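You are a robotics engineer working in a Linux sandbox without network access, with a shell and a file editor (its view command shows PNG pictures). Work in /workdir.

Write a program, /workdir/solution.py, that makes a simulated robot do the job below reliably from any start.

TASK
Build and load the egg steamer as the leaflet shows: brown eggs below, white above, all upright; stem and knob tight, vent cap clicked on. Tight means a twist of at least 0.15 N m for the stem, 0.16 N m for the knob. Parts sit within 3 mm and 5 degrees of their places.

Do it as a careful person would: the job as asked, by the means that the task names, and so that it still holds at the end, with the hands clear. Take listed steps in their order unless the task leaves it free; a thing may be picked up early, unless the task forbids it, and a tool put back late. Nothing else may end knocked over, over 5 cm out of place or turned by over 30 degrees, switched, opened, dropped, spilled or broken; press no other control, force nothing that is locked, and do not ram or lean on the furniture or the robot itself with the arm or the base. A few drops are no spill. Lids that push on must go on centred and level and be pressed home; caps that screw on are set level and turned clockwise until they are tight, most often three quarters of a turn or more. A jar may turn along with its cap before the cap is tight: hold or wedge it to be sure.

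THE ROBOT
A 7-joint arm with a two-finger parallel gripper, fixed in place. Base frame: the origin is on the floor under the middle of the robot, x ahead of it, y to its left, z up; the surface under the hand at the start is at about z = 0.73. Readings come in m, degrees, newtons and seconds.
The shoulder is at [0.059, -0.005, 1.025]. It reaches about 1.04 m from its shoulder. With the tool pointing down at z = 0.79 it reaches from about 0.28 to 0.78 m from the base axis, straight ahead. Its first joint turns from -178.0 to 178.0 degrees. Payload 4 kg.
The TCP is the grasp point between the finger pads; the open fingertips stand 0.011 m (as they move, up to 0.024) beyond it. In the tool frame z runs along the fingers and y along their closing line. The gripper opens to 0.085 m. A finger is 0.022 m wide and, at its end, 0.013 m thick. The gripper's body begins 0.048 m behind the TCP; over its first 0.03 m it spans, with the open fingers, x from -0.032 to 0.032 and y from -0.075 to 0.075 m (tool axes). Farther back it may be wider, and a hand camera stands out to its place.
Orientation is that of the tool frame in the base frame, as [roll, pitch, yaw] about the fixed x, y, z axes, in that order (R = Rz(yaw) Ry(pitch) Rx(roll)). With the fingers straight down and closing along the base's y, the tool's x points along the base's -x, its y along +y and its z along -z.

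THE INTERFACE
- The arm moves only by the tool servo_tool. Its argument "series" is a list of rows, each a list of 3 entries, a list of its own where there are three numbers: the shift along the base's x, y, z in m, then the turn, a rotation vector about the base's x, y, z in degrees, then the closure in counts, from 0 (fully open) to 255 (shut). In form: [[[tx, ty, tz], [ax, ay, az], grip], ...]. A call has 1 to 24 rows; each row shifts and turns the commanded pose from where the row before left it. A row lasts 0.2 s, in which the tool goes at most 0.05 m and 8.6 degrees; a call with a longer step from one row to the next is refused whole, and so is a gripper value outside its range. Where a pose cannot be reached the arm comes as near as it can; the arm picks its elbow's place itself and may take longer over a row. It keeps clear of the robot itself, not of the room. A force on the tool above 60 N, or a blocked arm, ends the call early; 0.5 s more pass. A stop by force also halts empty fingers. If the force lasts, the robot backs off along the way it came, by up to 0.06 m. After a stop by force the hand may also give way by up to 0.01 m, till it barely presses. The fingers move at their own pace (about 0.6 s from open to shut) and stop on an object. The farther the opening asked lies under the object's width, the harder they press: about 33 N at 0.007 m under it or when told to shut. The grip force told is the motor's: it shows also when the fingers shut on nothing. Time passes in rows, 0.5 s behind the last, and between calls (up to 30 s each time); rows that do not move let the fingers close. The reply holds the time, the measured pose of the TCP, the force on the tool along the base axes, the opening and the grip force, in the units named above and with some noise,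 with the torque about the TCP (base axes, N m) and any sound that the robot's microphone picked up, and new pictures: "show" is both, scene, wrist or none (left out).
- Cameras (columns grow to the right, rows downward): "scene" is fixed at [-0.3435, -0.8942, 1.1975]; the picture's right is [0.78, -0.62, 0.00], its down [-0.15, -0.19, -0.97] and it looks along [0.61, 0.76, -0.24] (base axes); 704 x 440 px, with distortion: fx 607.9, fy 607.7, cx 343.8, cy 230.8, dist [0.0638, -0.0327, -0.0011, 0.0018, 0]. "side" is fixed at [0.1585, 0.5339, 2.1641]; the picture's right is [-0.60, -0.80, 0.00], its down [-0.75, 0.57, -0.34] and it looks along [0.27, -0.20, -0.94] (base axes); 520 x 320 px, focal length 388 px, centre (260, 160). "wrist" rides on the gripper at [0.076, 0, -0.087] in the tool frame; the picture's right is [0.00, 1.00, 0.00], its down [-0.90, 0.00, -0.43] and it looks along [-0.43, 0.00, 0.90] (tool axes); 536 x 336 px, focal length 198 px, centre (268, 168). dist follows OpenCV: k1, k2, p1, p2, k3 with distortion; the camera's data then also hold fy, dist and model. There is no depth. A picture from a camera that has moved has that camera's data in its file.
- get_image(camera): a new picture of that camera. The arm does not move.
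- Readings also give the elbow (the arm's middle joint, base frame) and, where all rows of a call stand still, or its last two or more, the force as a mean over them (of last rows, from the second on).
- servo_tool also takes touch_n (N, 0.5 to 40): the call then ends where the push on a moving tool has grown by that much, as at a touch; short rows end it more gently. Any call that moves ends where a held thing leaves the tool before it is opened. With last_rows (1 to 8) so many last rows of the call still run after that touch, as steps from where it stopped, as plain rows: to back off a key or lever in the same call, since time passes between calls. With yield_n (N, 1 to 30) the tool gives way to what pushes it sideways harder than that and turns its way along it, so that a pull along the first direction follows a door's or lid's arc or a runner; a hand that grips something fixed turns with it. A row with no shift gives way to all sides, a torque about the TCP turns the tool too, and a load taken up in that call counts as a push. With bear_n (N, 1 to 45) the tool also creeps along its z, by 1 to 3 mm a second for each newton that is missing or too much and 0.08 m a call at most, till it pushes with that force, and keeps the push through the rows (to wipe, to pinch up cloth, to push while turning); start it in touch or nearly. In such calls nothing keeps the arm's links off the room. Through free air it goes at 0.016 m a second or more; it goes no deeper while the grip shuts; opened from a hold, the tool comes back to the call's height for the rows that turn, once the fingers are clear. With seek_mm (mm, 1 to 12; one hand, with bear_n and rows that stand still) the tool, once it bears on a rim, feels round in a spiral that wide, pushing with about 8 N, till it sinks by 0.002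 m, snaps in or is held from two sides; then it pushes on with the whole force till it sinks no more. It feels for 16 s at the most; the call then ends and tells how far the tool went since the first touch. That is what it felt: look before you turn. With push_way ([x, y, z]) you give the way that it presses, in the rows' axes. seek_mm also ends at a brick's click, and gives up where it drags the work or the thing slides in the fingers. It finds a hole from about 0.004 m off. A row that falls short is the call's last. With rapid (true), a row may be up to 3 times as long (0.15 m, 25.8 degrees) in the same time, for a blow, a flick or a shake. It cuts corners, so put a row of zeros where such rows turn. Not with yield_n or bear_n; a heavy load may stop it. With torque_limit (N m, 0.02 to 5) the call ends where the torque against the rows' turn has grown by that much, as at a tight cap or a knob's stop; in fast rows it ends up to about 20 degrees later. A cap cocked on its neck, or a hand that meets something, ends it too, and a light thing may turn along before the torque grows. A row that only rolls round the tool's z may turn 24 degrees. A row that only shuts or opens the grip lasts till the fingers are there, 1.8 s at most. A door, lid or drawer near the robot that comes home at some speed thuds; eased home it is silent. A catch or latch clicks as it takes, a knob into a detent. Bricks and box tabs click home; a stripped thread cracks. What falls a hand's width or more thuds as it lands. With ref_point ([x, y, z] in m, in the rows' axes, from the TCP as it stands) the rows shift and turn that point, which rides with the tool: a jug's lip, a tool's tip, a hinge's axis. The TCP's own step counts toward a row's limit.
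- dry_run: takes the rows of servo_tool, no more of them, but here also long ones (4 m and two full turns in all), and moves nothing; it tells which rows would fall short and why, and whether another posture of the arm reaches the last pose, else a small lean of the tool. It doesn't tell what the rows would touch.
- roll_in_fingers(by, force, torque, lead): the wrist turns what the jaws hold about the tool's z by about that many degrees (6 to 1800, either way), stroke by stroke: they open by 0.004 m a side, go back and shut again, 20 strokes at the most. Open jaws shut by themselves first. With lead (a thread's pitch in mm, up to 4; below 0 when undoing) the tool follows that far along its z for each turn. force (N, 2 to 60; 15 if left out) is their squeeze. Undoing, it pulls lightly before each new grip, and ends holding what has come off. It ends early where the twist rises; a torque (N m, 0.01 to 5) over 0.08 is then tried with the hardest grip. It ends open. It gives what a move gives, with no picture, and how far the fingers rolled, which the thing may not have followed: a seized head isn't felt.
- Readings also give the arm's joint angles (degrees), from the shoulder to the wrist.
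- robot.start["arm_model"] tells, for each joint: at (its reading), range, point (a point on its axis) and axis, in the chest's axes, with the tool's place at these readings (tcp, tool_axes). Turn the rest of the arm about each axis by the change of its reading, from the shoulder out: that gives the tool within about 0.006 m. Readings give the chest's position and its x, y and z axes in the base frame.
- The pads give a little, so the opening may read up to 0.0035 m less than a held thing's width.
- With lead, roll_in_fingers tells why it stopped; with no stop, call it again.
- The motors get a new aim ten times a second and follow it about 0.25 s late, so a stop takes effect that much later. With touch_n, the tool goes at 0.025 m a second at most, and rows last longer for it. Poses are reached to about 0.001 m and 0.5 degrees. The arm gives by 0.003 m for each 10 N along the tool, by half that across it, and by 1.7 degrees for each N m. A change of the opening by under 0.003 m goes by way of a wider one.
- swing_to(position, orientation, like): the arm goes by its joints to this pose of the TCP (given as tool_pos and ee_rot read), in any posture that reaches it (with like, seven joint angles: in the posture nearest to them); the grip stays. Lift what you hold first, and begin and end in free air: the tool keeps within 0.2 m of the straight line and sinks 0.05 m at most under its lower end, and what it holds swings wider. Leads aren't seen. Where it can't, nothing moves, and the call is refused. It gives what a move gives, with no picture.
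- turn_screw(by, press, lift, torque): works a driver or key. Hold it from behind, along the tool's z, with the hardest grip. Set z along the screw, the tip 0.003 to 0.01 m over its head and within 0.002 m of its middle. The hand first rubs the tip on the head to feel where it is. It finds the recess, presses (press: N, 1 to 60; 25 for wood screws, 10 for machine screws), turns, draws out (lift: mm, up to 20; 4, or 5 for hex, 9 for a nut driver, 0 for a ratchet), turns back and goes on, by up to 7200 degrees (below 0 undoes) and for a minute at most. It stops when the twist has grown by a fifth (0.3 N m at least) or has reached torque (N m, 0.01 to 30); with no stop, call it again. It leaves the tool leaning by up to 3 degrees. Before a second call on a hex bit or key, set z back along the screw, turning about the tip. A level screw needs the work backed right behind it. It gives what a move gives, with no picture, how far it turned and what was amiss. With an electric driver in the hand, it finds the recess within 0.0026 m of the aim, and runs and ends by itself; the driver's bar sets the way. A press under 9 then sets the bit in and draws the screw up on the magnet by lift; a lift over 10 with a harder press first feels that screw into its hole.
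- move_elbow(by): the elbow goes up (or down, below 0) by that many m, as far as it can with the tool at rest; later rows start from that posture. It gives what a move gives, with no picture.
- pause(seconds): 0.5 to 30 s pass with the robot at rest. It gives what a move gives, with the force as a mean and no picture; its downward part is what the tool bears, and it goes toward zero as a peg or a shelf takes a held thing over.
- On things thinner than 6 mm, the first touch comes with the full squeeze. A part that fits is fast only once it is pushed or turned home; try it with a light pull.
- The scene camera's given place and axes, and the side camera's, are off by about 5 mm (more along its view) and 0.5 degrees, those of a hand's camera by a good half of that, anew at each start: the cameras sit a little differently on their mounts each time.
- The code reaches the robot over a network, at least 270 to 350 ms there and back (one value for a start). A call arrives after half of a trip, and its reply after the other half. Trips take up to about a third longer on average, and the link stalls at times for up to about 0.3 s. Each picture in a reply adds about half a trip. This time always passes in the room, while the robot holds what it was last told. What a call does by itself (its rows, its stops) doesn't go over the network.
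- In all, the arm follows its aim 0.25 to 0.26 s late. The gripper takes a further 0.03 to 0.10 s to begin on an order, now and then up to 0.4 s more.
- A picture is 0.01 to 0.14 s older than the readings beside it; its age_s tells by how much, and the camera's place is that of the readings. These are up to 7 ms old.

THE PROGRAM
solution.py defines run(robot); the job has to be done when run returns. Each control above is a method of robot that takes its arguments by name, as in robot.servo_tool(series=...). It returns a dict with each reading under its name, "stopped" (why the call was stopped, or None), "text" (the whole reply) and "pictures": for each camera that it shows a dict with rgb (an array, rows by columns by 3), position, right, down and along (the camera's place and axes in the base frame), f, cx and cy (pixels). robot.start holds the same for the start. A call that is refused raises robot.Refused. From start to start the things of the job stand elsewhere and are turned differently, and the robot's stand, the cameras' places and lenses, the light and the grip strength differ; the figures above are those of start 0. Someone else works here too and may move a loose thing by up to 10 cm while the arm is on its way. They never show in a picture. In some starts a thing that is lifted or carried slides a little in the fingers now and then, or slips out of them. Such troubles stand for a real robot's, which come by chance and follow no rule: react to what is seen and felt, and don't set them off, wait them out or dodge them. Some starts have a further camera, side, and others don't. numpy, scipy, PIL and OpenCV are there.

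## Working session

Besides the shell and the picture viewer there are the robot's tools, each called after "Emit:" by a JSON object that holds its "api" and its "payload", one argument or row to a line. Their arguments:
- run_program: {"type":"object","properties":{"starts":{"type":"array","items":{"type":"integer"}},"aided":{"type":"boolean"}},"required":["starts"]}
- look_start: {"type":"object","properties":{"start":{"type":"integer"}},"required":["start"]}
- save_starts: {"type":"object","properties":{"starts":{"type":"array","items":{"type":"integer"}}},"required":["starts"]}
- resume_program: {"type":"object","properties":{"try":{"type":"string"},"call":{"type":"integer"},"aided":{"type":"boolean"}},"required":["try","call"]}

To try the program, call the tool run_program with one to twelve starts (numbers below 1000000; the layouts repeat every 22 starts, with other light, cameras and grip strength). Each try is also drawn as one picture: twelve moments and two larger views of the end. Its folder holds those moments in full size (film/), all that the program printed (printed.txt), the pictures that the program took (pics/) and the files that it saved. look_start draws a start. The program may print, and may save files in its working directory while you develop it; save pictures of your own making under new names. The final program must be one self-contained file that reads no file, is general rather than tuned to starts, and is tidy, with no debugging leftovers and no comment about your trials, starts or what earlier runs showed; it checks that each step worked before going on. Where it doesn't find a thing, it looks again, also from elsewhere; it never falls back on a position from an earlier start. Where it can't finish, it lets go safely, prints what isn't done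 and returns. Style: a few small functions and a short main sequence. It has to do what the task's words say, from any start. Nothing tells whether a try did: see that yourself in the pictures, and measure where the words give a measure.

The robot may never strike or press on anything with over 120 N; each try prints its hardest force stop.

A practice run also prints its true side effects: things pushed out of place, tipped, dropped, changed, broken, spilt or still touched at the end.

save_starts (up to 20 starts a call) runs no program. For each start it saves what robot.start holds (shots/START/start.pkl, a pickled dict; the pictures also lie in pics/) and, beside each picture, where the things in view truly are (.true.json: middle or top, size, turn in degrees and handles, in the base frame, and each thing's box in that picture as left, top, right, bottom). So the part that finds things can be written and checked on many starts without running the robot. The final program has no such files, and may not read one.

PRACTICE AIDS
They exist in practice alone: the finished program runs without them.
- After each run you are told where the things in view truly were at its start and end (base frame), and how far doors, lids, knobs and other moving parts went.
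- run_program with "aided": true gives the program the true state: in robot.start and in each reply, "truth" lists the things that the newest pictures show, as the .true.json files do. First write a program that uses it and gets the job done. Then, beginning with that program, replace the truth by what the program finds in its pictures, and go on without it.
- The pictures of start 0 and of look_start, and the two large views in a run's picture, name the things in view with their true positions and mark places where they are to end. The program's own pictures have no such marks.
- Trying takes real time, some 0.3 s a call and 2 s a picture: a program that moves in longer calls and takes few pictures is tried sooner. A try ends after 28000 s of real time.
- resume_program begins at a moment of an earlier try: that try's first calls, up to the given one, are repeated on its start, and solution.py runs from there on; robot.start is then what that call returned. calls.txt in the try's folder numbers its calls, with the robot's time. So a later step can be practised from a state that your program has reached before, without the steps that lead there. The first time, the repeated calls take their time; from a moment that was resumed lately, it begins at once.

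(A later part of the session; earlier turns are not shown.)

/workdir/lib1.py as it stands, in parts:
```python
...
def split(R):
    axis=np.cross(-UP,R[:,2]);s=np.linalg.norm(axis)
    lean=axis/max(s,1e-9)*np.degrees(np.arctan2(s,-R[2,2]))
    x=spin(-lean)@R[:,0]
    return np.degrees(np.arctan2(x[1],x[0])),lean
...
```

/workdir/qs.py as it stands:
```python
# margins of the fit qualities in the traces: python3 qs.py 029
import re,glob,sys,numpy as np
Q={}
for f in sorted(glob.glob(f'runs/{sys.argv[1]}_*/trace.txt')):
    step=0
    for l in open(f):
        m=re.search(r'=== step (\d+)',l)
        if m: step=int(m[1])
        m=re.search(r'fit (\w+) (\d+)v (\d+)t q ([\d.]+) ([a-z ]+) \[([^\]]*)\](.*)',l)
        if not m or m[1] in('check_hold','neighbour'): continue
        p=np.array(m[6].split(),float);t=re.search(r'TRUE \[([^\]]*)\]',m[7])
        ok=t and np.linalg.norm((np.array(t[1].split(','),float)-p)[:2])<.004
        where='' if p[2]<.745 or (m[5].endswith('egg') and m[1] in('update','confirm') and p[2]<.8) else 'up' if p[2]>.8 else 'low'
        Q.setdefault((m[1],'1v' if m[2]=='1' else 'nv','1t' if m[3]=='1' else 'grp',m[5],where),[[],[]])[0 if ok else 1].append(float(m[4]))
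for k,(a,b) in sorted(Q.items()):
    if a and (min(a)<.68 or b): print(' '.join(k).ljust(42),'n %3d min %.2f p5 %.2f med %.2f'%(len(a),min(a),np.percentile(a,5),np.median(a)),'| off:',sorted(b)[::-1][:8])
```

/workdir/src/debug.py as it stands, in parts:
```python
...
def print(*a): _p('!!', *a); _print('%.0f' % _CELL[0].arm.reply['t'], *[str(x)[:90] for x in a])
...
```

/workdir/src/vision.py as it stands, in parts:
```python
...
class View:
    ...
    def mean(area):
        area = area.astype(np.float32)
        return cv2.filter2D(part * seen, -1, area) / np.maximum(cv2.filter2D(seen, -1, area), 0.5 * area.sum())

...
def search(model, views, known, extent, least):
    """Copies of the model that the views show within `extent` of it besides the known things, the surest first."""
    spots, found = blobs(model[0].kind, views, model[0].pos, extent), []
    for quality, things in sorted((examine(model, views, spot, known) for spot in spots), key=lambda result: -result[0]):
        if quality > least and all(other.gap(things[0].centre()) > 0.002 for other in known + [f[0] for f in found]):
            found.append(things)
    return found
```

```bash
cd /workdir && cat src/vision.py; cat src/debug.py; cat t34.py
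```

```text
# ---------------------------------------------------------------- seeing

class Camera:
    """What is learnt about the hand camera and the table during the job."""

    def __init__(self):
        self.shift, self.turn = np.zeros(3), np.zeros(3)
        self.table, self.table_colour = 0.73, np.ones(3, np.float32)


class View:
    """One picture of the hand camera."""

    def __init__(self, picture, camera, hidden=()):
        self.camera, self.rgb = camera, picture["rgb"].astype(np.float32)
        self.pos = np.array(picture["position"])
        self.axes = Rotation.from_matrix(np.array([picture[k] for k in ("right", "down", "along")]).T).as_matrix()
        self.focal, self.centre = picture["f"], np.array([picture["cx"], picture["cy"]]) - 0.5
        self.clear = self.cover(hidden)
        self.sort_colours()

    def project(self, points):
        own = ((points - self.pos) @ self.axes - self.camera.shift) @ spin(self.camera.turn)
        return self.centre + self.focal * own[..., :2] / np.maximum(own[..., 2:], 0.005)

    def cover(self, pieces):
        """1 where the picture is clear of these convex pieces, else 0."""
        clear = np.ones(self.rgb.shape[:2], np.uint8)
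        for points in pieces:
            cv2.fillConvexPoly(clear, cv2.convexHull(self.project(points).round().astype(np.int32)), 0)
        return cv2.erode(clear, np.ones((7, 7), np.uint8)).astype(np.float32)

    def past(self, things):
        """This view without what the things hide."""
        view = copy(self)
        view.clear = self.clear * self.cover([thing.place(piece) for thing in things
                                              for piece in [thing.kind.bodies[0], *thing.kind.extras]])
        return view

    def in_front(self, thing, things):
        """Those of the things that may hide a part of this one: the higher ones, and nearer ones as high."""
        def before(there, here):
            nearer = np.linalg.norm(there - self.pos) < np.linalg.norm(here - self.pos)
            return np.linalg.norm(there - here) < 0.2 and there[2] - here[2] > (-0.008 if nearer else 0.008)

        return [other for other in things if other.kind is not PAN and before(other.centre(), thing.centre())]

    def shows(self, thing):
        return sample(self.clear, self.project(thing.place(thing.kind.bodies[0]))).mean() > 0.4

    def sort_colours(self):
        red, green, blue = cv2.split((cv2.GaussianBlur(self.rgb, (0, 0), 0.7) + 4) / (self.camera.table_colour + 4))
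        warm, cold = np.log(red / green), np.log(blue / green)
        table = (abs(warm + 0.01) < 0.06) & (abs(cold + 0.02) < 0.08) & (green > 0.36)
        light = green / (np.median(green[table]) if table.sum() > 3000 else 1.0)
        grey = (np.hypot(warm - 0.11, cold - 0.07) < 0.11) & (warm + 0.5 * cold > 0.075) | (self.rgb.min(2) > 225)
        colours = dict(
            flat=table | (cold < -0.65) | (cold > 0.25) & (warm < -0.15) & (warm > -0.6),
            steel=grey, white=grey * np.where(light > 0.9, 1.0, 0.5), black=(light < 0.33) & (cold < 0.3) | grey & (light < 0.6),
            yellow=(cold < -0.35) & (warm > 0.1) & (warm < 0.3 - 0.15 * cold),
            brown=(cold < -0.06) & (cold > -0.75) & (warm > 0.3 - 0.15 * cold) & (warm < 0.6),
            red=(warm > 0.35) & (cold > -0.05) | (warm > 0.6), green=(warm < -0.15) & (cold < -0.1))
        self.colours = {name: mask.astype(np.float16) for name, mask in colours.items()}


def sample(image, pixels):
    """The image's values at an array of pixel places; 0 outside it."""
    grid = pixels.astype(np.float32).reshape(len(pixels), -1, 2)
    values = cv2.remap(image.astype(np.float32, copy=False), grid, None, cv2.INTER_LINEAR)
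    return values.reshape(pixels.shape[:-1] + image.shape[2:])


def share(views, colour, points):
    """For each point: the share of the views in which it has this colour, and how many views show it."""
    seen = hits = 0.0
    for view in views:
        pixels = view.project(points)
        clear = sample(view.clear, pixels)
        seen, hits = seen + clear, hits + clear * sample(view.colours[colour], pixels)
    return hits / np.maximum(seen, 1e-3), seen


def outline(view, thing):
    """Points of the thing's own frame along its outline in this view, with the outward normals in the picture."""
    points, normals = [], []
    for piece, sign in [(p, 1) for p in thing.kind.bodies] + [(p, -1) for p in thing.kind.holes]:
        pixels = view.project(thing.place(piece))
        hull = cv2.convexHull(pixels.astype(np.float32), returnPoints=False)[:, 0]
        hull = np.append(hull, hull[0])
        sides = np.diff(pixels[hull], axis=0)
        ends = np.append(0, np.cumsum(np.linalg.norm(sides, axis=1)))
        marks = np.linspace(0, ends[-1], int(np.clip(ends[-1] / 2, 16, 150)), endpoint=False)
        points.append(np.stack([np.interp(marks, ends, piece[hull, k]) for k in range(3)], 1))
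        normals.append(sign * unit(sides[np.searchsorted(ends, marks, "right") - 1, ::-1] * [1, -1]))
    return np.vstack(points), np.vstack(normals)


def find_edges(view, thing, reach):
    """Looks across the thing's outline for the edge of its colour, up to `reach` pixels either way."""
    points, normals = outline(view, thing)
    pixels = view.project(thing.place(points))
    steps = np.arange(-reach - 2.5, reach + 2.6, 0.5)
    lines = pixels[:, None] + normals[:, None] * steps[:, None]
    shown = (sample(view.clear, lines)[:, 3:-3].min(1) > 0.99) & (thing.place(points)[:, 2] > thing.pos[2] - 0.012)
    rgb = sample(view.rgb, lines)
    own = sample(view.colours[thing.kind.colour], lines)
    if thing.kind is PAN:
        own = np.maximum(own, sample(view.colours["black"], lines))
    jump = np.linalg.norm(rgb[:, 6:-2] - rgb[:, 2:-6], axis=2)
    inside, outside = np.maximum(own[:, :-8], own[:, 2:-6]), own[:, 8:]
    peaks = (jump[:, 1:-1] > jump[:, :-2]) & (jump[:, 1:-1] >= jump[:, 2:])
    score = peaks * (np.sqrt(jump) * (0.2 + inside) * (1.05 - outside))[:, 1:-1]
    rows, best = np.arange(len(score)), score.argmax(1)
    a, b, c = (jump[rows, best + k] for k in range(3))
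    offset = steps[best + 5] + 0.25 * (a - c) / np.minimum(a - 2 * b + c, -1e-6)
    found = shown & (score[rows, best] > 1.5) & (b > 9)
    return points[found], normals[found], (pixels + normals * offset[:, None])[found], shown.sum()


def fit(things, views, loose, around=(), reaches=(5, 3, 2, 1.5), camera=None, frame=np.eye(3)):
    """Moves the things, as one body, onto their edges in the views.

    Returns the share of their visible outline that then lies on an edge, and the moved things.
    `loose` tells how far they may be off: along the frame's x, y, z in m and about them in degrees.
    The things `around` may hide them. With `camera`, the camera's mount is fitted too.
    """
    spread = np.append(loose, [0.003] * 3 + [0.4] * 3 if camera else [])
    state, mount = np.zeros(len(spread)), camera and (camera.shift, camera.turn)
    sights = [(view.past(view.in_front(thing, [*things, *around])), index)
              for view in views for index, thing in enumerate(things)]

    def changed(state):
        change = state * spread
        if camera:
            camera.shift, camera.turn = mount[0] + change[6:9], mount[1] + change[9:]
        return moved(things, frame @ change[:3], spin(frame @ change[3:6]))

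    def misses(state):
        now = changed(state)
        return np.concatenate([((view.project(now[index].place(points)) - pixels) * normals).sum(1)
                               for (view, index), (points, normals, pixels, _) in zip(sights, edges)])

    for reach in reaches:
        edges = [find_edges(view, changed(state)[index], reach) for view, index in sights]
        slopes = np.stack([misses(state + step) - misses(state - step) for step in 0.01 * np.eye(len(state))], 1) / 0.02
        for _ in range(4):
            miss = misses(state)
            weighted = slopes.T / (1 + (miss / (0.25 * reach)) ** 2) / 0.8**2
            state = state - np.linalg.solve(weighted @ slopes + np.eye(len(state)), weighted @ miss + state)
    return np.exp(-(misses(state) / 0.7) ** 2).sum() / max(sum(edge[3] for edge in edges), 20), changed(state)


def blobs(kind, views, middle, extent):
    """Places within `extent` of `middle`, and as high, where the views agree on the patch of such a thing."""
    cell, (radius, height) = 0.004, kind.patch
    steps = np.arange(-extent, extent, cell)
    grid = np.stack(np.meshgrid(middle[0] + steps, middle[1] + steps, middle[2]), -1)[:, :, 0]
    part, seen = share(views, kind.colour, grid + height * UP)
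    part, seen = part.astype(np.float32), (seen > 0.9).astype(np.float32)
    size = int((radius + 0.024) / cell)
    apart = np.hypot(*np.mgrid[-size:size + 1, -size:size + 1]) * cell

    def mean(area):
        area = area.astype(np.float32)
        return cv2.filter2D(part * seen, -1, area) / np.maximum(cv2.filter2D(seen, -1, area), 0.5 * area.sum())

    score = mean(apart < max(0.7 * radius, radius - 0.005)) - mean(abs(apart - radius - 0.016) < 0.006)
    peaks = (score > 0.25) & (score >= cv2.dilate(score, (apart < radius + 0.01).astype(np.uint8)))
    return grid[peaks][np.argsort(-score[peaks])][:40 if kind.colour == "black" else kind.count + 6]


def looseness(kind, shift=0.01, turn=10):
    """How far a thing that rests on something may be off: along x, y, z and about them."""
    return [shift, shift, 0.004, turn, turn, turn] if kind in EGGS else [shift, shift, 0.001, 0, 0, turn]


def lying(kind, spot, heading):
    """A thing that has fallen over where it stood."""
    axes, body = spin(90 * level(heading)), kind.bodies[0]
    height = kind.grip[0] / 2 + min(body[:, 2].min(), 0)
    return Thing(kind, spot + height * UP - axes @ body.mean(0), axes)


def examine(model, views, spot, around):
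    """How well the things of the model explain the views when the first one is at `spot`, and those things."""
    kind, period = model[0].kind, max(thing.kind.period for thing in model)
    guesses = [moved(model, spot - model[0].pos, spin(turn * UP)) for turn in np.arange(0.0, period or 1, 15)]
    views = sorted((view for view in views if view.shows(guesses[0][0])), key=lambda v: np.linalg.norm(v.pos - spot))[:5]
    if len(views) < 2 or np.hypot(*spot[:2]) > 1.05:
        return 0.0, None
    fits = [fit(guess, views, looseness(kind), around) for guess in guesses]
    if kind in SMALL and len(model) == 1 and (fits[0][0] < 0.75 or fits[0][1][0].tilt() > 12):
        fits += [fit([lying(kind, spot, heading)], views, looseness(kind, turn=20), around)
                 for heading in np.arange(0.0, 360.0, 60.0)]
    return max(fits, key=lambda result: result[0])


def search(model, views, known, extent, least):
    """Copies of the model that the views show within `extent` of it besides the known things, the surest first."""
    spots, found = blobs(model[0].kind, views, model[0].pos, extent), []
    for quality, things in sorted((examine(model, views, spot, known) for spot in spots), key=lambda result: -result[0]):
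        if quality > least and all(other.gap(things[0].centre()) > 0.002 for other in known + [f[0] for f in found]):
            found.append(things)
    return found


# ======== development only
import pickle, traceback, time, functools, sys
np.set_printoptions(precision=4, suppress=True, linewidth=220)
_LOG, _OUT, _CELL, _TAG = [], [], [], ['']
def _p(*a):
    c = _CELL[0]; _OUT.append('%6.1f ' % c.arm.reply['t'] + ' '.join(str(x) for x in a))
def _true(thing):
    names = {'rack': 'egg rack', 'pan': 'steamer pan', 'dome': 'steamer dome', 'brown egg': 'large egg', 'white egg': 'large egg'}
    T = [t for t in (_LOG[-1]['truth'] or []) if t['name'] == names.get(thing.kind.name, thing.kind.name)] if _LOG else []
    if not T: return ''
    t = min(T, key=lambda t: np.linalg.norm(np.array(t['centre']) - thing.pos))
    return 'TRUE %s yaw %s tilt %s' % (t['centre'], t['yaw'], t['tilt'])
def _d(t): return '%s %s tilt %.1f@%.0f yaw %.1f' % (t.kind.name, t.pos.round(4), t.tilt(), bearing(t.axes[:, 2]), bearing(t.axes[:, 0]))
def _state(c):
    T = c.things; ix = lambda t: T.index(t) if t in T else None
    return dict(things=[(t.kind.name, t.pos.copy(), t.axes.copy()) for t in T], built=[ix(t) for t in c.built], held=c.held and ix(c.held),
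                in_hand=c.held and (c.held.kind.name, c.in_hand.pos.copy(), c.in_hand.axes.copy()), camera=dict(vars(c.camera)), source=c.source, grip=c.arm.grip)
_STATES = {}
class _Robot:
    def __init__(s, r): s.r, s.start, s.Refused, s.n = r, r.start, r.Refused, 0
    def __getattr__(s, name):
        def call(**kw):
            out = getattr(s.r, name)(**kw); s.n += 1; c = _CELL[0]
            if name == 'get_image':
                p = out['pictures']['wrist']
                _LOG.append(dict(tag=_TAG[0], t=c.arm.reply['t'], pictures={'wrist': {**p, 'rgb': cv2.imencode('.png', p['rgb'])[1]}}, truth=out.get('truth'), pose={k: v for k, v in c.arm.reply.items() if k not in ('pictures', 'truth')}, **_state(c)))
                _p('   pic', len(_LOG) - 1, _TAG[0])
            else:
                ex = [l for l in out['text'].split('\n') if l and l.split(':')[0] not in ('t', 'tool_pos', 'ee_rot', 'contact_force', 'moment', 'width', 'finger_force', 'joint angles', 'elbow', 'chest position', 'chest axes', "joints allow a turn about the tool's z of")]
                ex = [l.replace('the force on the tool changed by as much as was asked', 'TOUCH').split('; the commanded')[0] for l in ex]
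                _p('     #%d' % s.n, name.replace('servo_tool', 'st'), len(kw.get('series', [])), {k: v for k, v in kw.items() if k not in ('series', 'position', 'orientation', 'like')} or '', out['tool_pos'], 'F', out['contact_force'], 'Mz', out['moment'][2], 'w', out['width'], out['finger_force'], 'q', np.round(out['joint angles']).astype(int).tolist(), ex or '')
            return out
        return call
def _wrap(owner, name, after=None):
    f = getattr(owner, name) if isinstance(owner, type) else owner[name]
    @functools.wraps(f)
    def g(*a, **k):
        old = _TAG[0]
        if after is None: _TAG[0] = name; _p('>', name, *[x.kind.name if isinstance(x, Thing) else x.name for x in a if isinstance(x, (Thing, Kind))])
        try: r = f(*a, **k)
        finally: _TAG[0] = old
        if after: after(r, *a, **k)
        return r
    setattr(owner, name, g) if isinstance(owner, type) else owner.__setitem__(name, g)
for _n in ('hunt', 'locate', 'reach', 'recover', 'put_back'): _wrap(Cell, _n)
for _n in ('seat_egg', 'inspect', 'centre'): _wrap(globals(), _n)
def _fit(r, things, views, *a, **k):
    who = sys._getframe(2).f_code.co_name
    if who == 'measure': who = sys._getframe(3).f_code.co_name
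    if who == 'update' and sys._getframe(4).f_code.co_name == 'locate' and sys._getframe(4).f_locals['thing'] is not things[0]:
        if r[0] > 0.5: return
        who = 'neighbour'
    if who not in ('examine', '<listcomp>') and (who != 'check_hold' or r[0] > 0.6): _p('  fit', who, '%dv %dt' % (len(views), len(things)), 'q %.2f' % r[0], _d(r[1][0]), _true(r[1][0]))
_wrap(globals(), 'fit', _fit)
_wrap(globals(), 'search', lambda r, m, v, k, e, l: e < 0.5 and _p('  search', m[0].kind.name, [_d(x[0]) for x in r]))
_wrap(Cell, 'carried', lambda r, c: sys._getframe(2).f_code.co_name in ('check_hold', 'release') and _p('  held', sys._getframe(2).f_code.co_name, _d(r)))
_wrap(Cell, 'plan_grasp', lambda r, c, t, v: _p('  grasp heading %.0f tilt %.0f' % (wrap(bearing(r[:, 0]) - azimuth(t.pos)), between(r[:, 2], -UP))))
_wrap(Cell, 'plan_place', lambda r, c, s, *a: _p('  place heading %.0f tilt %.0f' % (wrap(bearing(r[1][:, 0]) - azimuth(s[r[0]])), between(r[1][:, 2], -UP)), r[2], 'seat', s[r[0]]))
_init = Cell.__init__
RESUME = None
def _cell(s, robot):
    _CELL[:] = [s]; _init(s, robot)
    if RESUME:
        K = {k.name: k for k in LARGE + SMALL}; R = RESUME; A = np.array
        s.things = [Thing(K[n], A(p), A(a)) for n, p, a in R['things']]; s.built = [s.things[i] for i in R['built']]
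        vars(s.camera).update({k: A(v, np.float32) if k == 'table_colour' else A(v) for k, v in R['camera'].items()}); s.arm.grip = R['grip']
        del STEPS[:R['step']]
Cell.__init__ = _cell
_attempt = attempt
def attempt(cell, step, *a):
    name = [i for i, s in enumerate(_ALL) if s[1].__name__ == step.__name__ and s[2:] == a and i not in _STATES and i >= (RESUME['step'] if RESUME else 0)]
    if name:
        _TAG[0] = step.__name__; _p('=== step', name[0], _ALL[name[0]][0], 'after call', cell.arm.robot.n); _STATES[name[0]] = dict(_state(cell), call=cell.arm.robot.n + (RESUME['call'] if RESUME else 0), step=name[0])
    return _attempt(cell, step, *a)
_ALL = list(STEPS)
_print = print
def print(*a): _p('!!', *a); _print('%.0f' % _CELL[0].arm.reply['t'], *[str(x)[:90] for x in a])
_run = run
def run(robot):
    t0 = time.time()
    try: _run(_Robot(robot))
    except Exception: _p(traceback.format_exc()); _print(traceback.format_exc()[-700:])
    open('trace.txt', 'w').write('\n'.join(_OUT)); [pickle.dump(_LOG[i:i + 80], open('log%d.pkl' % (i // 80), 'wb')) for i in range(0, len(_LOG), 80)]; pickle.dump(_STATES, open('states.pkl', 'wb')); _print('wall %.0f' % (time.time() - t0))
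# egg tilts: at pick, in hand (fit, true), after release (measured, true)
import re,glob,sys,numpy as np
RX=r'fit (\w+) (\d+)v (\d+)t q ([\d.]+) ([a-z ]+) \[([^\]]*)\] tilt ([\d.]+)@(\S+) yaw (\S+)(?: TRUE \[([^\]]*)\] yaw (\S+) tilt (\S+))?'
rows=[]
for f in sorted(glob.glob(f'runs/{sys.argv[1]}_*/trace.txt')):
    pend=[];pick=hand=None;ht=0
    for l in open(f):
        m=re.search(r'place heading (\S+) tilt (\S+)',l)
        if m: ht=float(m[2]);hand=None
        m=re.search(r'held release (\w+) egg \[([^\]]*)\]',l)
        if m and hand and pick: pend.append((np.array(m[2].split(),float),m[1],pick,hand,ht))
        m=re.search(RX,l)
        if not m or not m[5].endswith('egg'): continue
        p=np.array(m[6].split(),float);v=(float(m[7]),float(m[8]),float(m[12] or 'nan'))
        if m[1]=='confirm': pick=v
        if m[1]=='check_hold' and hand is None: hand=v
        if m[1]=='load_eggs':
            c=[x for x in pend if np.linalg.norm(x[0]-p)<.01]
            if c: x=c[-1];rows.append((f[9:16],x[1],*x[2],*x[3],x[4],*v));pend=[y for y in pend if np.linalg.norm(y[0]-p)>=.01]
for col in('brown','white'):
    A=np.array([r[2:] for r in rows if r[1]==col]);rms=lambda x:np.sqrt(np.nanmean(x**2)).round(1)
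    s=A[:,2]<1.5
    print(col,len(A),'from upright',s.sum(),'pick est',rms(A[s,0]),'pick true',rms(A[s,2]),'hand fit',rms(A[s,3]),'hand true',rms(A[s,5]),'final meas',rms(A[s,7]),'final true',rms(A[s,9]),'| others: final true',rms(A[~s,9]))
for r in rows:
    if r[-1]>=3: print(r[0],r[1],'pick %.1f@%.0f true %.0f | hand %.1f@%.0f true %.0f | handtilt %.0f | final %.1f@%.0f true %.0f'%r[2:])
```

```bash
cd /workdir && cat > t35.py <<'EOF'
# final true egg tilt by variant (XX 0/1)
import re,glob,sys,numpy as np
RX=r'fit (\w+) (\d+)v (\d+)t q ([\d.]+) ([a-z ]+) \[([^\]]*)\] tilt ([\d.]+)@(\S+) yaw (\S+)(?: TRUE \[([^\]]*)\] yaw (\S+) tilt (\S+))?'
rows=[]
for f in sorted(glob.glob(f'runs/{sys.argv[1]}_*/trace.txt')):
    pend=[];pick=hand=None;ht=0;xx=None
    for l in open(f):
        m=re.search(r'XX (\d) (.*)',l)
        if m: xx=(int(m[1]),m[2])
        m=re.search(r'place heading (\S+) tilt (\S+)',l)
        if m: ht=float(m[2]);hand=None
        m=re.search(r'held release (\w+) egg \[([^\]]*)\]',l)
        if m and hand and pick: pend.append((np.array(m[2].split(),float),m[1],pick,hand,ht,xx))
        m=re.search(RX,l)
        if not m or not m[5].endswith('egg'): continue
        p=np.array(m[6].split(),float);v=(float(m[7]),float(m[8]),float(m[12] or 'nan'))
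        if m[1]=='confirm': pick=v
        if m[1]=='check_hold' and hand is None: hand=v
        if m[1]=='load_eggs':
            c=[x for x in pend if np.linalg.norm(x[0]-p)<.01]
            if c: x=c[-1];rows.append((f[9:17],x[1],x[5][0],x[2][2],x[3][2],x[4],v[0],v[2],x[5][1]));pend=[y for y in pend if np.linalg.norm(y[0]-p)>=.01]
for use in (0,1):
    A=np.array([r[3:8] for r in rows if r[2]==use]); s=A[:,0]<1.5
    print(use,len(A),'upright',s.sum(),'final true',np.bincount(A[s,4].astype(int)),'rms',np.sqrt((A[s,4]**2).mean()).round(2),'hand rms',np.sqrt((A[s,1]**2).mean()).round(2),'final-hand',(A[s,4]-A[s,1]).mean().round(2), 'meas rms',np.sqrt((A[s,3]**2).mean()).round(2))
for r in rows:
    if r[7]>=3: print(r)
EOF
python3 t35.py 031; python3 qs.py 031 | tail -40; sed 's/ q \[[^]]*\]//' runs/031_start94/trace.txt | grep -n -B14 -A14 "found no way" | cut -c1-220
```

```text
0 52 upright 47 final true [16 16  9  1  4  1] rms 1.79 hand rms 1.29 final-hand 0.47 meas rms 2.59
1 50 upright 46 final true [16 26  2  0  2] rms 1.2 hand rms 1.34 final-hand -0.02 meas rms 2.58
('start100', 'brown', 0, 0.0, 0.0, 0.0, 4.1, 4.0, '[0. 0. 0.]')
('start100', 'brown', 0, 0.0, 5.0, 15.0, 7.5, 5.0, '[0. 0. 0.]')
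('start101', 'brown', 0, 0.0, 4.0, 1.0, 3.7, 4.0, '[0. 0. 0.]')
('start103', 'brown', 1, 0.0, 5.0, 15.0, 6.1, 4.0, '[ 0.  -0.1 -0.5]')
('start89/', 'white', 0, 41.0, 4.0, 31.0, 3.9, 4.0, '[0. 0. 0.]')
('start89/', 'white', 1, 0.0, 5.0, 10.0, 5.0, 4.0, '[-0.2 -0.1 -0.2]')
('start89/', 'white', 0, 0.0, 3.0, 30.0, 2.0, 4.0, '[0. 0. 0.]')
('start99/', 'brown', 0, 0.0, 0.0, 0.0, 2.6, 3.0, '[0. 0. 0.]')
('start99/', 'white', 0, 0.0, 1.0, 10.0, 2.3, 4.0, '[0. 0. 0.]')
confirm 1v 1t pan                          n  12 min 0.37 p5 0.40 med 0.50 | off: []
confirm 1v 1t stem                         n  12 min 0.65 p5 0.70 med 0.81 | off: []
confirm 1v 1t white egg                    n  49 min 0.68 p5 0.75 med 0.95 | off: [0.0]
confirm 1v grp knob up                     n  12 min 0.59 p5 0.62 med 0.69 | off: []
confirm 1v grp rack low                    n  76 min 0.53 p5 0.58 med 0.67 | off: []
confirm 1v grp rack up                     n  83 min 0.45 p5 0.53 med 0.67 | off: []
confirm 1v grp stem low                    n  12 min 0.63 p5 0.64 med 0.67 | off: []
confirm nv 1t pan                          n  12 min 0.49 p5 0.51 med 0.58 | off: []
confirm nv 1t rack low                     n  76 min 0.58 p5 0.63 med 0.75 | off: []
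confirm nv 1t rack up                      n  83 min 0.50 p5 0.53 med 0.64 | off: []
confirm nv grp knob up                     n  12 min 0.58 p5 0.60 med 0.64 | off: []
confirm nv grp rack low                    n  76 min 0.56 p5 0.59 med 0.65 | off: []
confirm nv grp rack up                     n  83 min 0.53 p5 0.55 med 0.63 | off: []
confirm nv grp stem low                    n  12 min 0.59 p5 0.62 med 0.65 | off: []
inspect nv 1t dome low                     n  57 min 0.50 p5 0.64 med 0.88 | off: []
inspect nv 1t pan                          n 188 min 0.48 p5 0.52 med 0.65 | off: []
inspect nv 1t rack low                     n  64 min 0.57 p5 0.59 med 0.68 | off: []
inspect nv 1t rack up                      n  67 min 0.45 p5 0.50 med 0.57 | off: []
load_eggs nv 1t white egg up               n  68 min 0.57 p5 0.61 med 0.74 | off: []
update nv 1t brown egg                     n  53 min 0.08 p5 0.70 med 0.92 | off: []
update nv 1t dome                          n  15 min 0.07 p5 0.62 med 0.92 | off: [0.09]
update nv 1t pan                           n  13 min 0.46 p5 0.50 med 0.61 | off: []
update nv 1t rack                          n  24 min 0.90 p5 0.90 med 0.94 | off: [0.03]
update nv 1t vent cap                      n  12 min 0.78 p5 0.79 med 0.88 | off: [0.0]
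update nv 1t white egg                     n  49 min 0.72 p5 0.77 med 0.93 | off: [0.07, 0.0]
update nv grp rack low                     n 152 min 0.54 p5 0.57 med 0.64 | off: []
update nv grp rack up                      n 165 min 0.47 p5 0.52 med 0.62 | off: []
verify nv 1t rack low                      n  12 min 0.57 p5 0.60 med 0.67 | off: []
verify nv 1t rack up                       n  12 min 0.50 p5 0.52 med 0.58 | off: []
1132-1557.5   fit confirm 3v 1t q 0.91 dome [ 0.688  -0.1533  0.729 ] tilt 0.0@0 yaw 1.7 TRUE [0.688, -0.153, 0.81] yaw 82.0 tilt 0
1133-1557.5      #729 st 15 {'touch_n': 5} [0.6866, -0.1529, 0.8874] F [0.2, 0.7, -0.6] Mz -0.02 w 0.0473 0.1 
1134-1561.9      #730 st 1  [0.6879, -0.1542, 0.8839] F [0.3, 0.4, -0.5] Mz -0.04 w 0.0473 0.1 
1135-1562.9      #731 st 1  [0.688, -0.1539, 0.8856] F [0.1, 0.4, -0.4] Mz 0.03 w 0.0473 0.1 
1136-1564.0      #732 st 1  [0.6881, -0.1539, 0.8845] F [-0.4, 0.1, 0.0] Mz 0.0 w 0.0473 0.0 
1137-1565.1      #733 st 1  [0.6888, -0.1531, 0.8847] F [0.3, -0.3, 0.0] Mz 0.0 w 0.0473 0.1 
1138-1566.1      #734 st 1  [0.6887, -0.1533, 0.8847] F [-0.3, 0.9, 0.0] Mz 0.0 w 0.0473 0.1 
1139-1567.2      #735 st 1  [0.6872, -0.1533, 0.8849] F [-0.3, 0.4, -0.1] Mz 0.0 w 0.0473 0.1 
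1140-1568.2      #736 st 1  [0.6881, -0.1543, 0.8849] F [0.6, 0.8, 0.1] Mz 0.0 w 0.0473 0.1 
1141-1569.3      #737 st 1  [0.6886, -0.1531, 0.8846] F [0.9, 0.4, -0.1] Mz 0.01 w 0.0473 0.2 
1142-1570.3      #738 st 1  [0.6885, -0.1532, 0.8845] F [-0.2, 0.1, 0.3] Mz 0.0 w 0.0317 28.2 ['mean force: [-0.22, -0.14, -0.12]']
1143-1572.1      #739 st 2  [0.6883, -0.1525, 0.9444] F [0.9, -0.3, -2.8] Mz -0.02 w 0.0317 28.3 
1144-1573.4   place heading -31 tilt 0 1.0 seat [0.4733 0.1121 0.7514]
1145-1573.4      #740 st 16  [0.6884, -0.1524, 1.0675] F [0.6, 0.5, -2.8] Mz 0.0 w 0.0317 28.9 ['out of reach, approached as far as the arm can: row 5 (row 5: joint 4, 6 at its end (1 is at the shoulder); short by 0.02 m
1146:1575.7 !! Setback: it found no way there; nothing moved
1147-1575.7 > recover
1148-1575.7      #741 st 3  [0.6865, -0.1518, 1.0745] F [0.5, -1.3, -2.7] Mz -0.02 w 0.0317 28.4 ['out of reach, approached as far as the arm can: row 1 (row 1: joint 4, 6 at its end (1 is at the shoulder); short by 0.00
1149-1577.3      #742 st 2  [0.6858, -0.1512, 1.0785] F [-0.4, 1.0, -2.0] Mz 0.02 w 0.0317 28.2 ['out of reach, approached as far as the arm can: row 1 (row 1: joint 4, 6 at its end (1 is at the shoulder); short by 0.023
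1150-1578.8      #743 st 2  [0.6851, -0.1509, 1.0812] F [-0.4, 0.2, -3.3] Mz 0.01 w 0.0317 29.0 ['out of reach, approached as far as the arm can: row 1 (row 1: joint 4, 6 at its end (1 is at the shoulder); short by 0.022
1151-1580.0 !! Setback: the arm did not reach a pose
1152-1580.0 > recover
1153-1580.0 > locate rack
1154-1580.0      #744 st 24  [0.684, -0.1517, 1.0827] F [1.6, -1.8, -4.9] Mz 0.02 w 0.0317 28.8 ['out of reach, approached as far as the arm can: row 1 (row 1: joint 4, 6 at its end (1 is at the shoulder); short by 0.015
1155-1581.7      #745 st 4  [0.6492, -0.1356, 1.0831] F [0.1, -0.7, -3.6] Mz 0.0 w 0.0317 29.1 
1156-1583.6      #746 swing_to 0  [0.349, 0.4198, 1.0979] F [0.0, 0.6, -3.3] Mz 0.03 w 0.0317 28.2 
1157-1587.5      #747 st 1  [0.3491, 0.4198, 1.0982] F [0.3, 0.2, -2.7] Mz 0.02 w 0.0317 28.4 
1158-1588.6    pic 154 locate
1159-1588.6      #749 st 24  [0.5239, -0.2137, 1.0986] F [0.4, 0.1, -3.0] Mz -0.04 w 0.0317 28.7 
1160-1594.8      #750 st 1  [0.5226, -0.2167, 1.0991] F [-0.9, 1.5, -2.5] Mz 0.03 w 0.0317 28.5 
```

```bash
cd /workdir && cp -r src src_v6 && cat > t36.py <<'EOF'
import re,glob,sys,numpy as np
RX=r'fit (\w+) (\d+)v (\d+)t q ([\d.]+) ([a-z ]+) \[([^\]]*)\] tilt ([\d.]+)@(\S+) yaw (\S+)(?: TRUE \[([^\]]*)\] yaw (\S+) tilt (\S+))?'
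rows=[]
for f in sorted(sum([glob.glob(f'runs/{a}_*/trace.txt') for a in sys.argv[1:]],[])):
    pend=[];pick=hand=None;ht=0;xx=None
    for l in open(f):
        m=re.search(r'place heading (\S+) tilt (\S+)',l)
        if m: ht=float(m[2]);hand=None
        m=re.search(r'held release (\w+) egg \[([^\]]*)\]',l)
        if m and hand and pick: pend.append((np.array(m[2].split(),float),m[1],pick,hand,ht))
        m=re.search(RX,l)
        if not m or not m[5].endswith('egg'): continue
        p=np.array(m[6].split(),float);v=(float(m[7]),float(m[8]),float(m[12] or 'nan'),p,float(m[4]))
        if m[1]=='confirm': pick=v
        if m[1]=='check_hold' and hand is None: hand=v
        if m[1]=='load_eggs':
            c=[x for x in pend if np.linalg.norm(x[0]-p)<.01]
            if c: x=c[-1];rows.append((f[5:17],x[1],int(np.linalg.norm((x[2][3]-p)[:2])<.12),x[2][0],x[2][2],x[2][4],x[3][0],x[3][2],x[4],v[0],v[2]));pend=[y for y in pend if np.linalg.norm(y[0]-p)>=.01]
print('run colour reseat pickest picktrue q handfit handtrue handtilt finalmeas finaltrue')
for r in rows:
    if r[2] or r[3]>3.3 or r[4]>0: print(*r)
EOF
python3 t36.py 029 031
```

```text
run colour reseat pickest picktrue q handfit handtrue handtilt finalmeas finaltrue
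029_start64/ brown 0 4.3 0.0 0.87 3.3 4.0 7.0 2.8 1.0
029_start64/ brown 0 3.5 0.0 0.9 2.7 4.0 6.0 4.0 3.0
029_start64/ white 1 1.9 0.0 0.85 4.9 1.0 2.0 5.0 4.0
029_start64/ white 1 3.6 3.0 0.71 1.7 1.0 4.0 1.8 2.0
029_start64/ white 1 4.5 4.0 0.86 0.2 1.0 4.0 1.5 1.0
029_start64/ white 1 4.3 3.0 0.85 1.6 1.0 4.0 4.5 1.0
029_start65/ brown 1 4.8 2.0 0.82 1.4 3.0 5.0 1.0 1.0
029_start66/ white 0 0.8 1.0 0.96 1.8 0.0 1.0 1.2 2.0
029_start67/ white 1 40.8 41.0 0.87 0.2 1.0 31.0 5.5 5.0
029_start67/ white 1 4.8 5.0 0.89 0.5 0.0 5.0 0.7 0.0
029_start69/ brown 0 1.5 2.0 0.93 0.9 1.0 2.0 1.5 1.0
029_start69/ white 0 0.7 1.0 0.91 0.2 1.0 1.0 1.3 1.0
029_start73/ white 1 5.9 6.0 0.84 0.3 0.0 6.0 1.6 2.0
029_start76/ brown 0 3.9 0.0 0.91 1.9 4.0 7.0 2.3 2.0
029_start76/ white 1 26.6 27.0 0.79 0.9 0.0 17.0 2.3 1.0
029_start76/ white 1 4.5 5.0 0.75 0.6 2.0 4.0 0.6 1.0
029_start76/ white 1 4.2 4.0 0.88 0.9 1.0 4.0 4.5 0.0
029_start79/ brown 1 4.6 4.0 0.74 1.0 1.0 4.0 3.3 2.0
029_start79/ brown 1 3.0 0.0 0.75 2.6 3.0 3.0 4.6 2.0
029_start79/ brown 1 2.5 2.0 0.79 2.0 3.0 3.0 3.6 1.0
029_start80/ brown 0 4.2 0.0 0.9 2.8 4.0 7.0 2.3 2.0
029_start80/ white 0 2.7 2.0 0.89 0.9 0.0 12.0 1.4 2.0
029_start83/ white 1 3.2 3.0 0.7 1.3 1.0 3.0 1.5 1.0
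029_start83/ white 1 4.7 4.0 0.87 1.0 0.0 4.0 3.4 3.0
031_start100 brown 0 5.7 0.0 0.88 2.7 5.0 15.0 7.5 5.0
031_start100 brown 1 3.8 3.0 0.68 2.8 2.0 2.0 1.5 1.0
031_start100 white 0 2.2 1.0 0.89 2.0 1.0 0.0 0.8 1.0
031_start100 white 0 3.3 1.0 0.9 1.0 1.0 9.0 3.9 1.0
031_start100 white 0 2.0 1.0 0.9 0.3 1.0 10.0 4.9 1.0
031_start100 white 1 1.9 1.0 0.82 0.5 0.0 0.0 5.4 0.0
031_start100 white 1 2.2 0.0 0.82 0.1 0.0 0.0 3.5 1.0
031_start101 white 0 1.3 1.0 0.89 1.1 1.0 0.0 1.8 1.0
031_start101 white 0 2.1 1.0 0.94 0.8 1.0 10.0 0.9 1.0
031_start103 brown 0 5.0 0.0 0.86 2.7 5.0 15.0 6.1 4.0
031_start103 brown 1 5.6 4.0 0.71 1.8 2.0 6.0 0.6 2.0
031_start103 white 1 2.6 1.0 0.81 0.8 1.0 0.0 4.4 1.0
031_start89/ white 1 40.8 41.0 0.89 1.1 4.0 31.0 3.9 4.0
031_start89/ white 1 4.7 4.0 0.76 1.1 0.0 4.0 0.7 0.0
031_start92/ white 0 0.9 1.0 0.95 0.3 1.0 0.0 1.1 1.0
031_start93/ white 0 3.6 0.0 0.91 1.0 2.0 8.0 3.2 2.0
031_start94/ brown 0 6.7 6.0 0.85 0.6 1.0 17.0 1.6 1.0
031_start94/ brown 0 3.7 0.0 0.86 1.6 2.0 8.0 3.1 2.0
031_start94/ white 1 2.6 2.0 0.87 0.9 1.0 1.0 3.5 1.0
031_start95/ white 1 5.7 5.0 0.84 1.1 1.0 6.0 1.4 1.0
031_start97/ white 1 11.9 10.0 0.86 1.3 1.0 12.0 2.4 1.0
031_start99/ brown 0 32.1 31.0 0.93 0.9 1.0 12.0 0.4 1.0
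031_start99/ white 0 1.2 1.0 0.94 0.7 0.0 0.0 1.0 2.0
```

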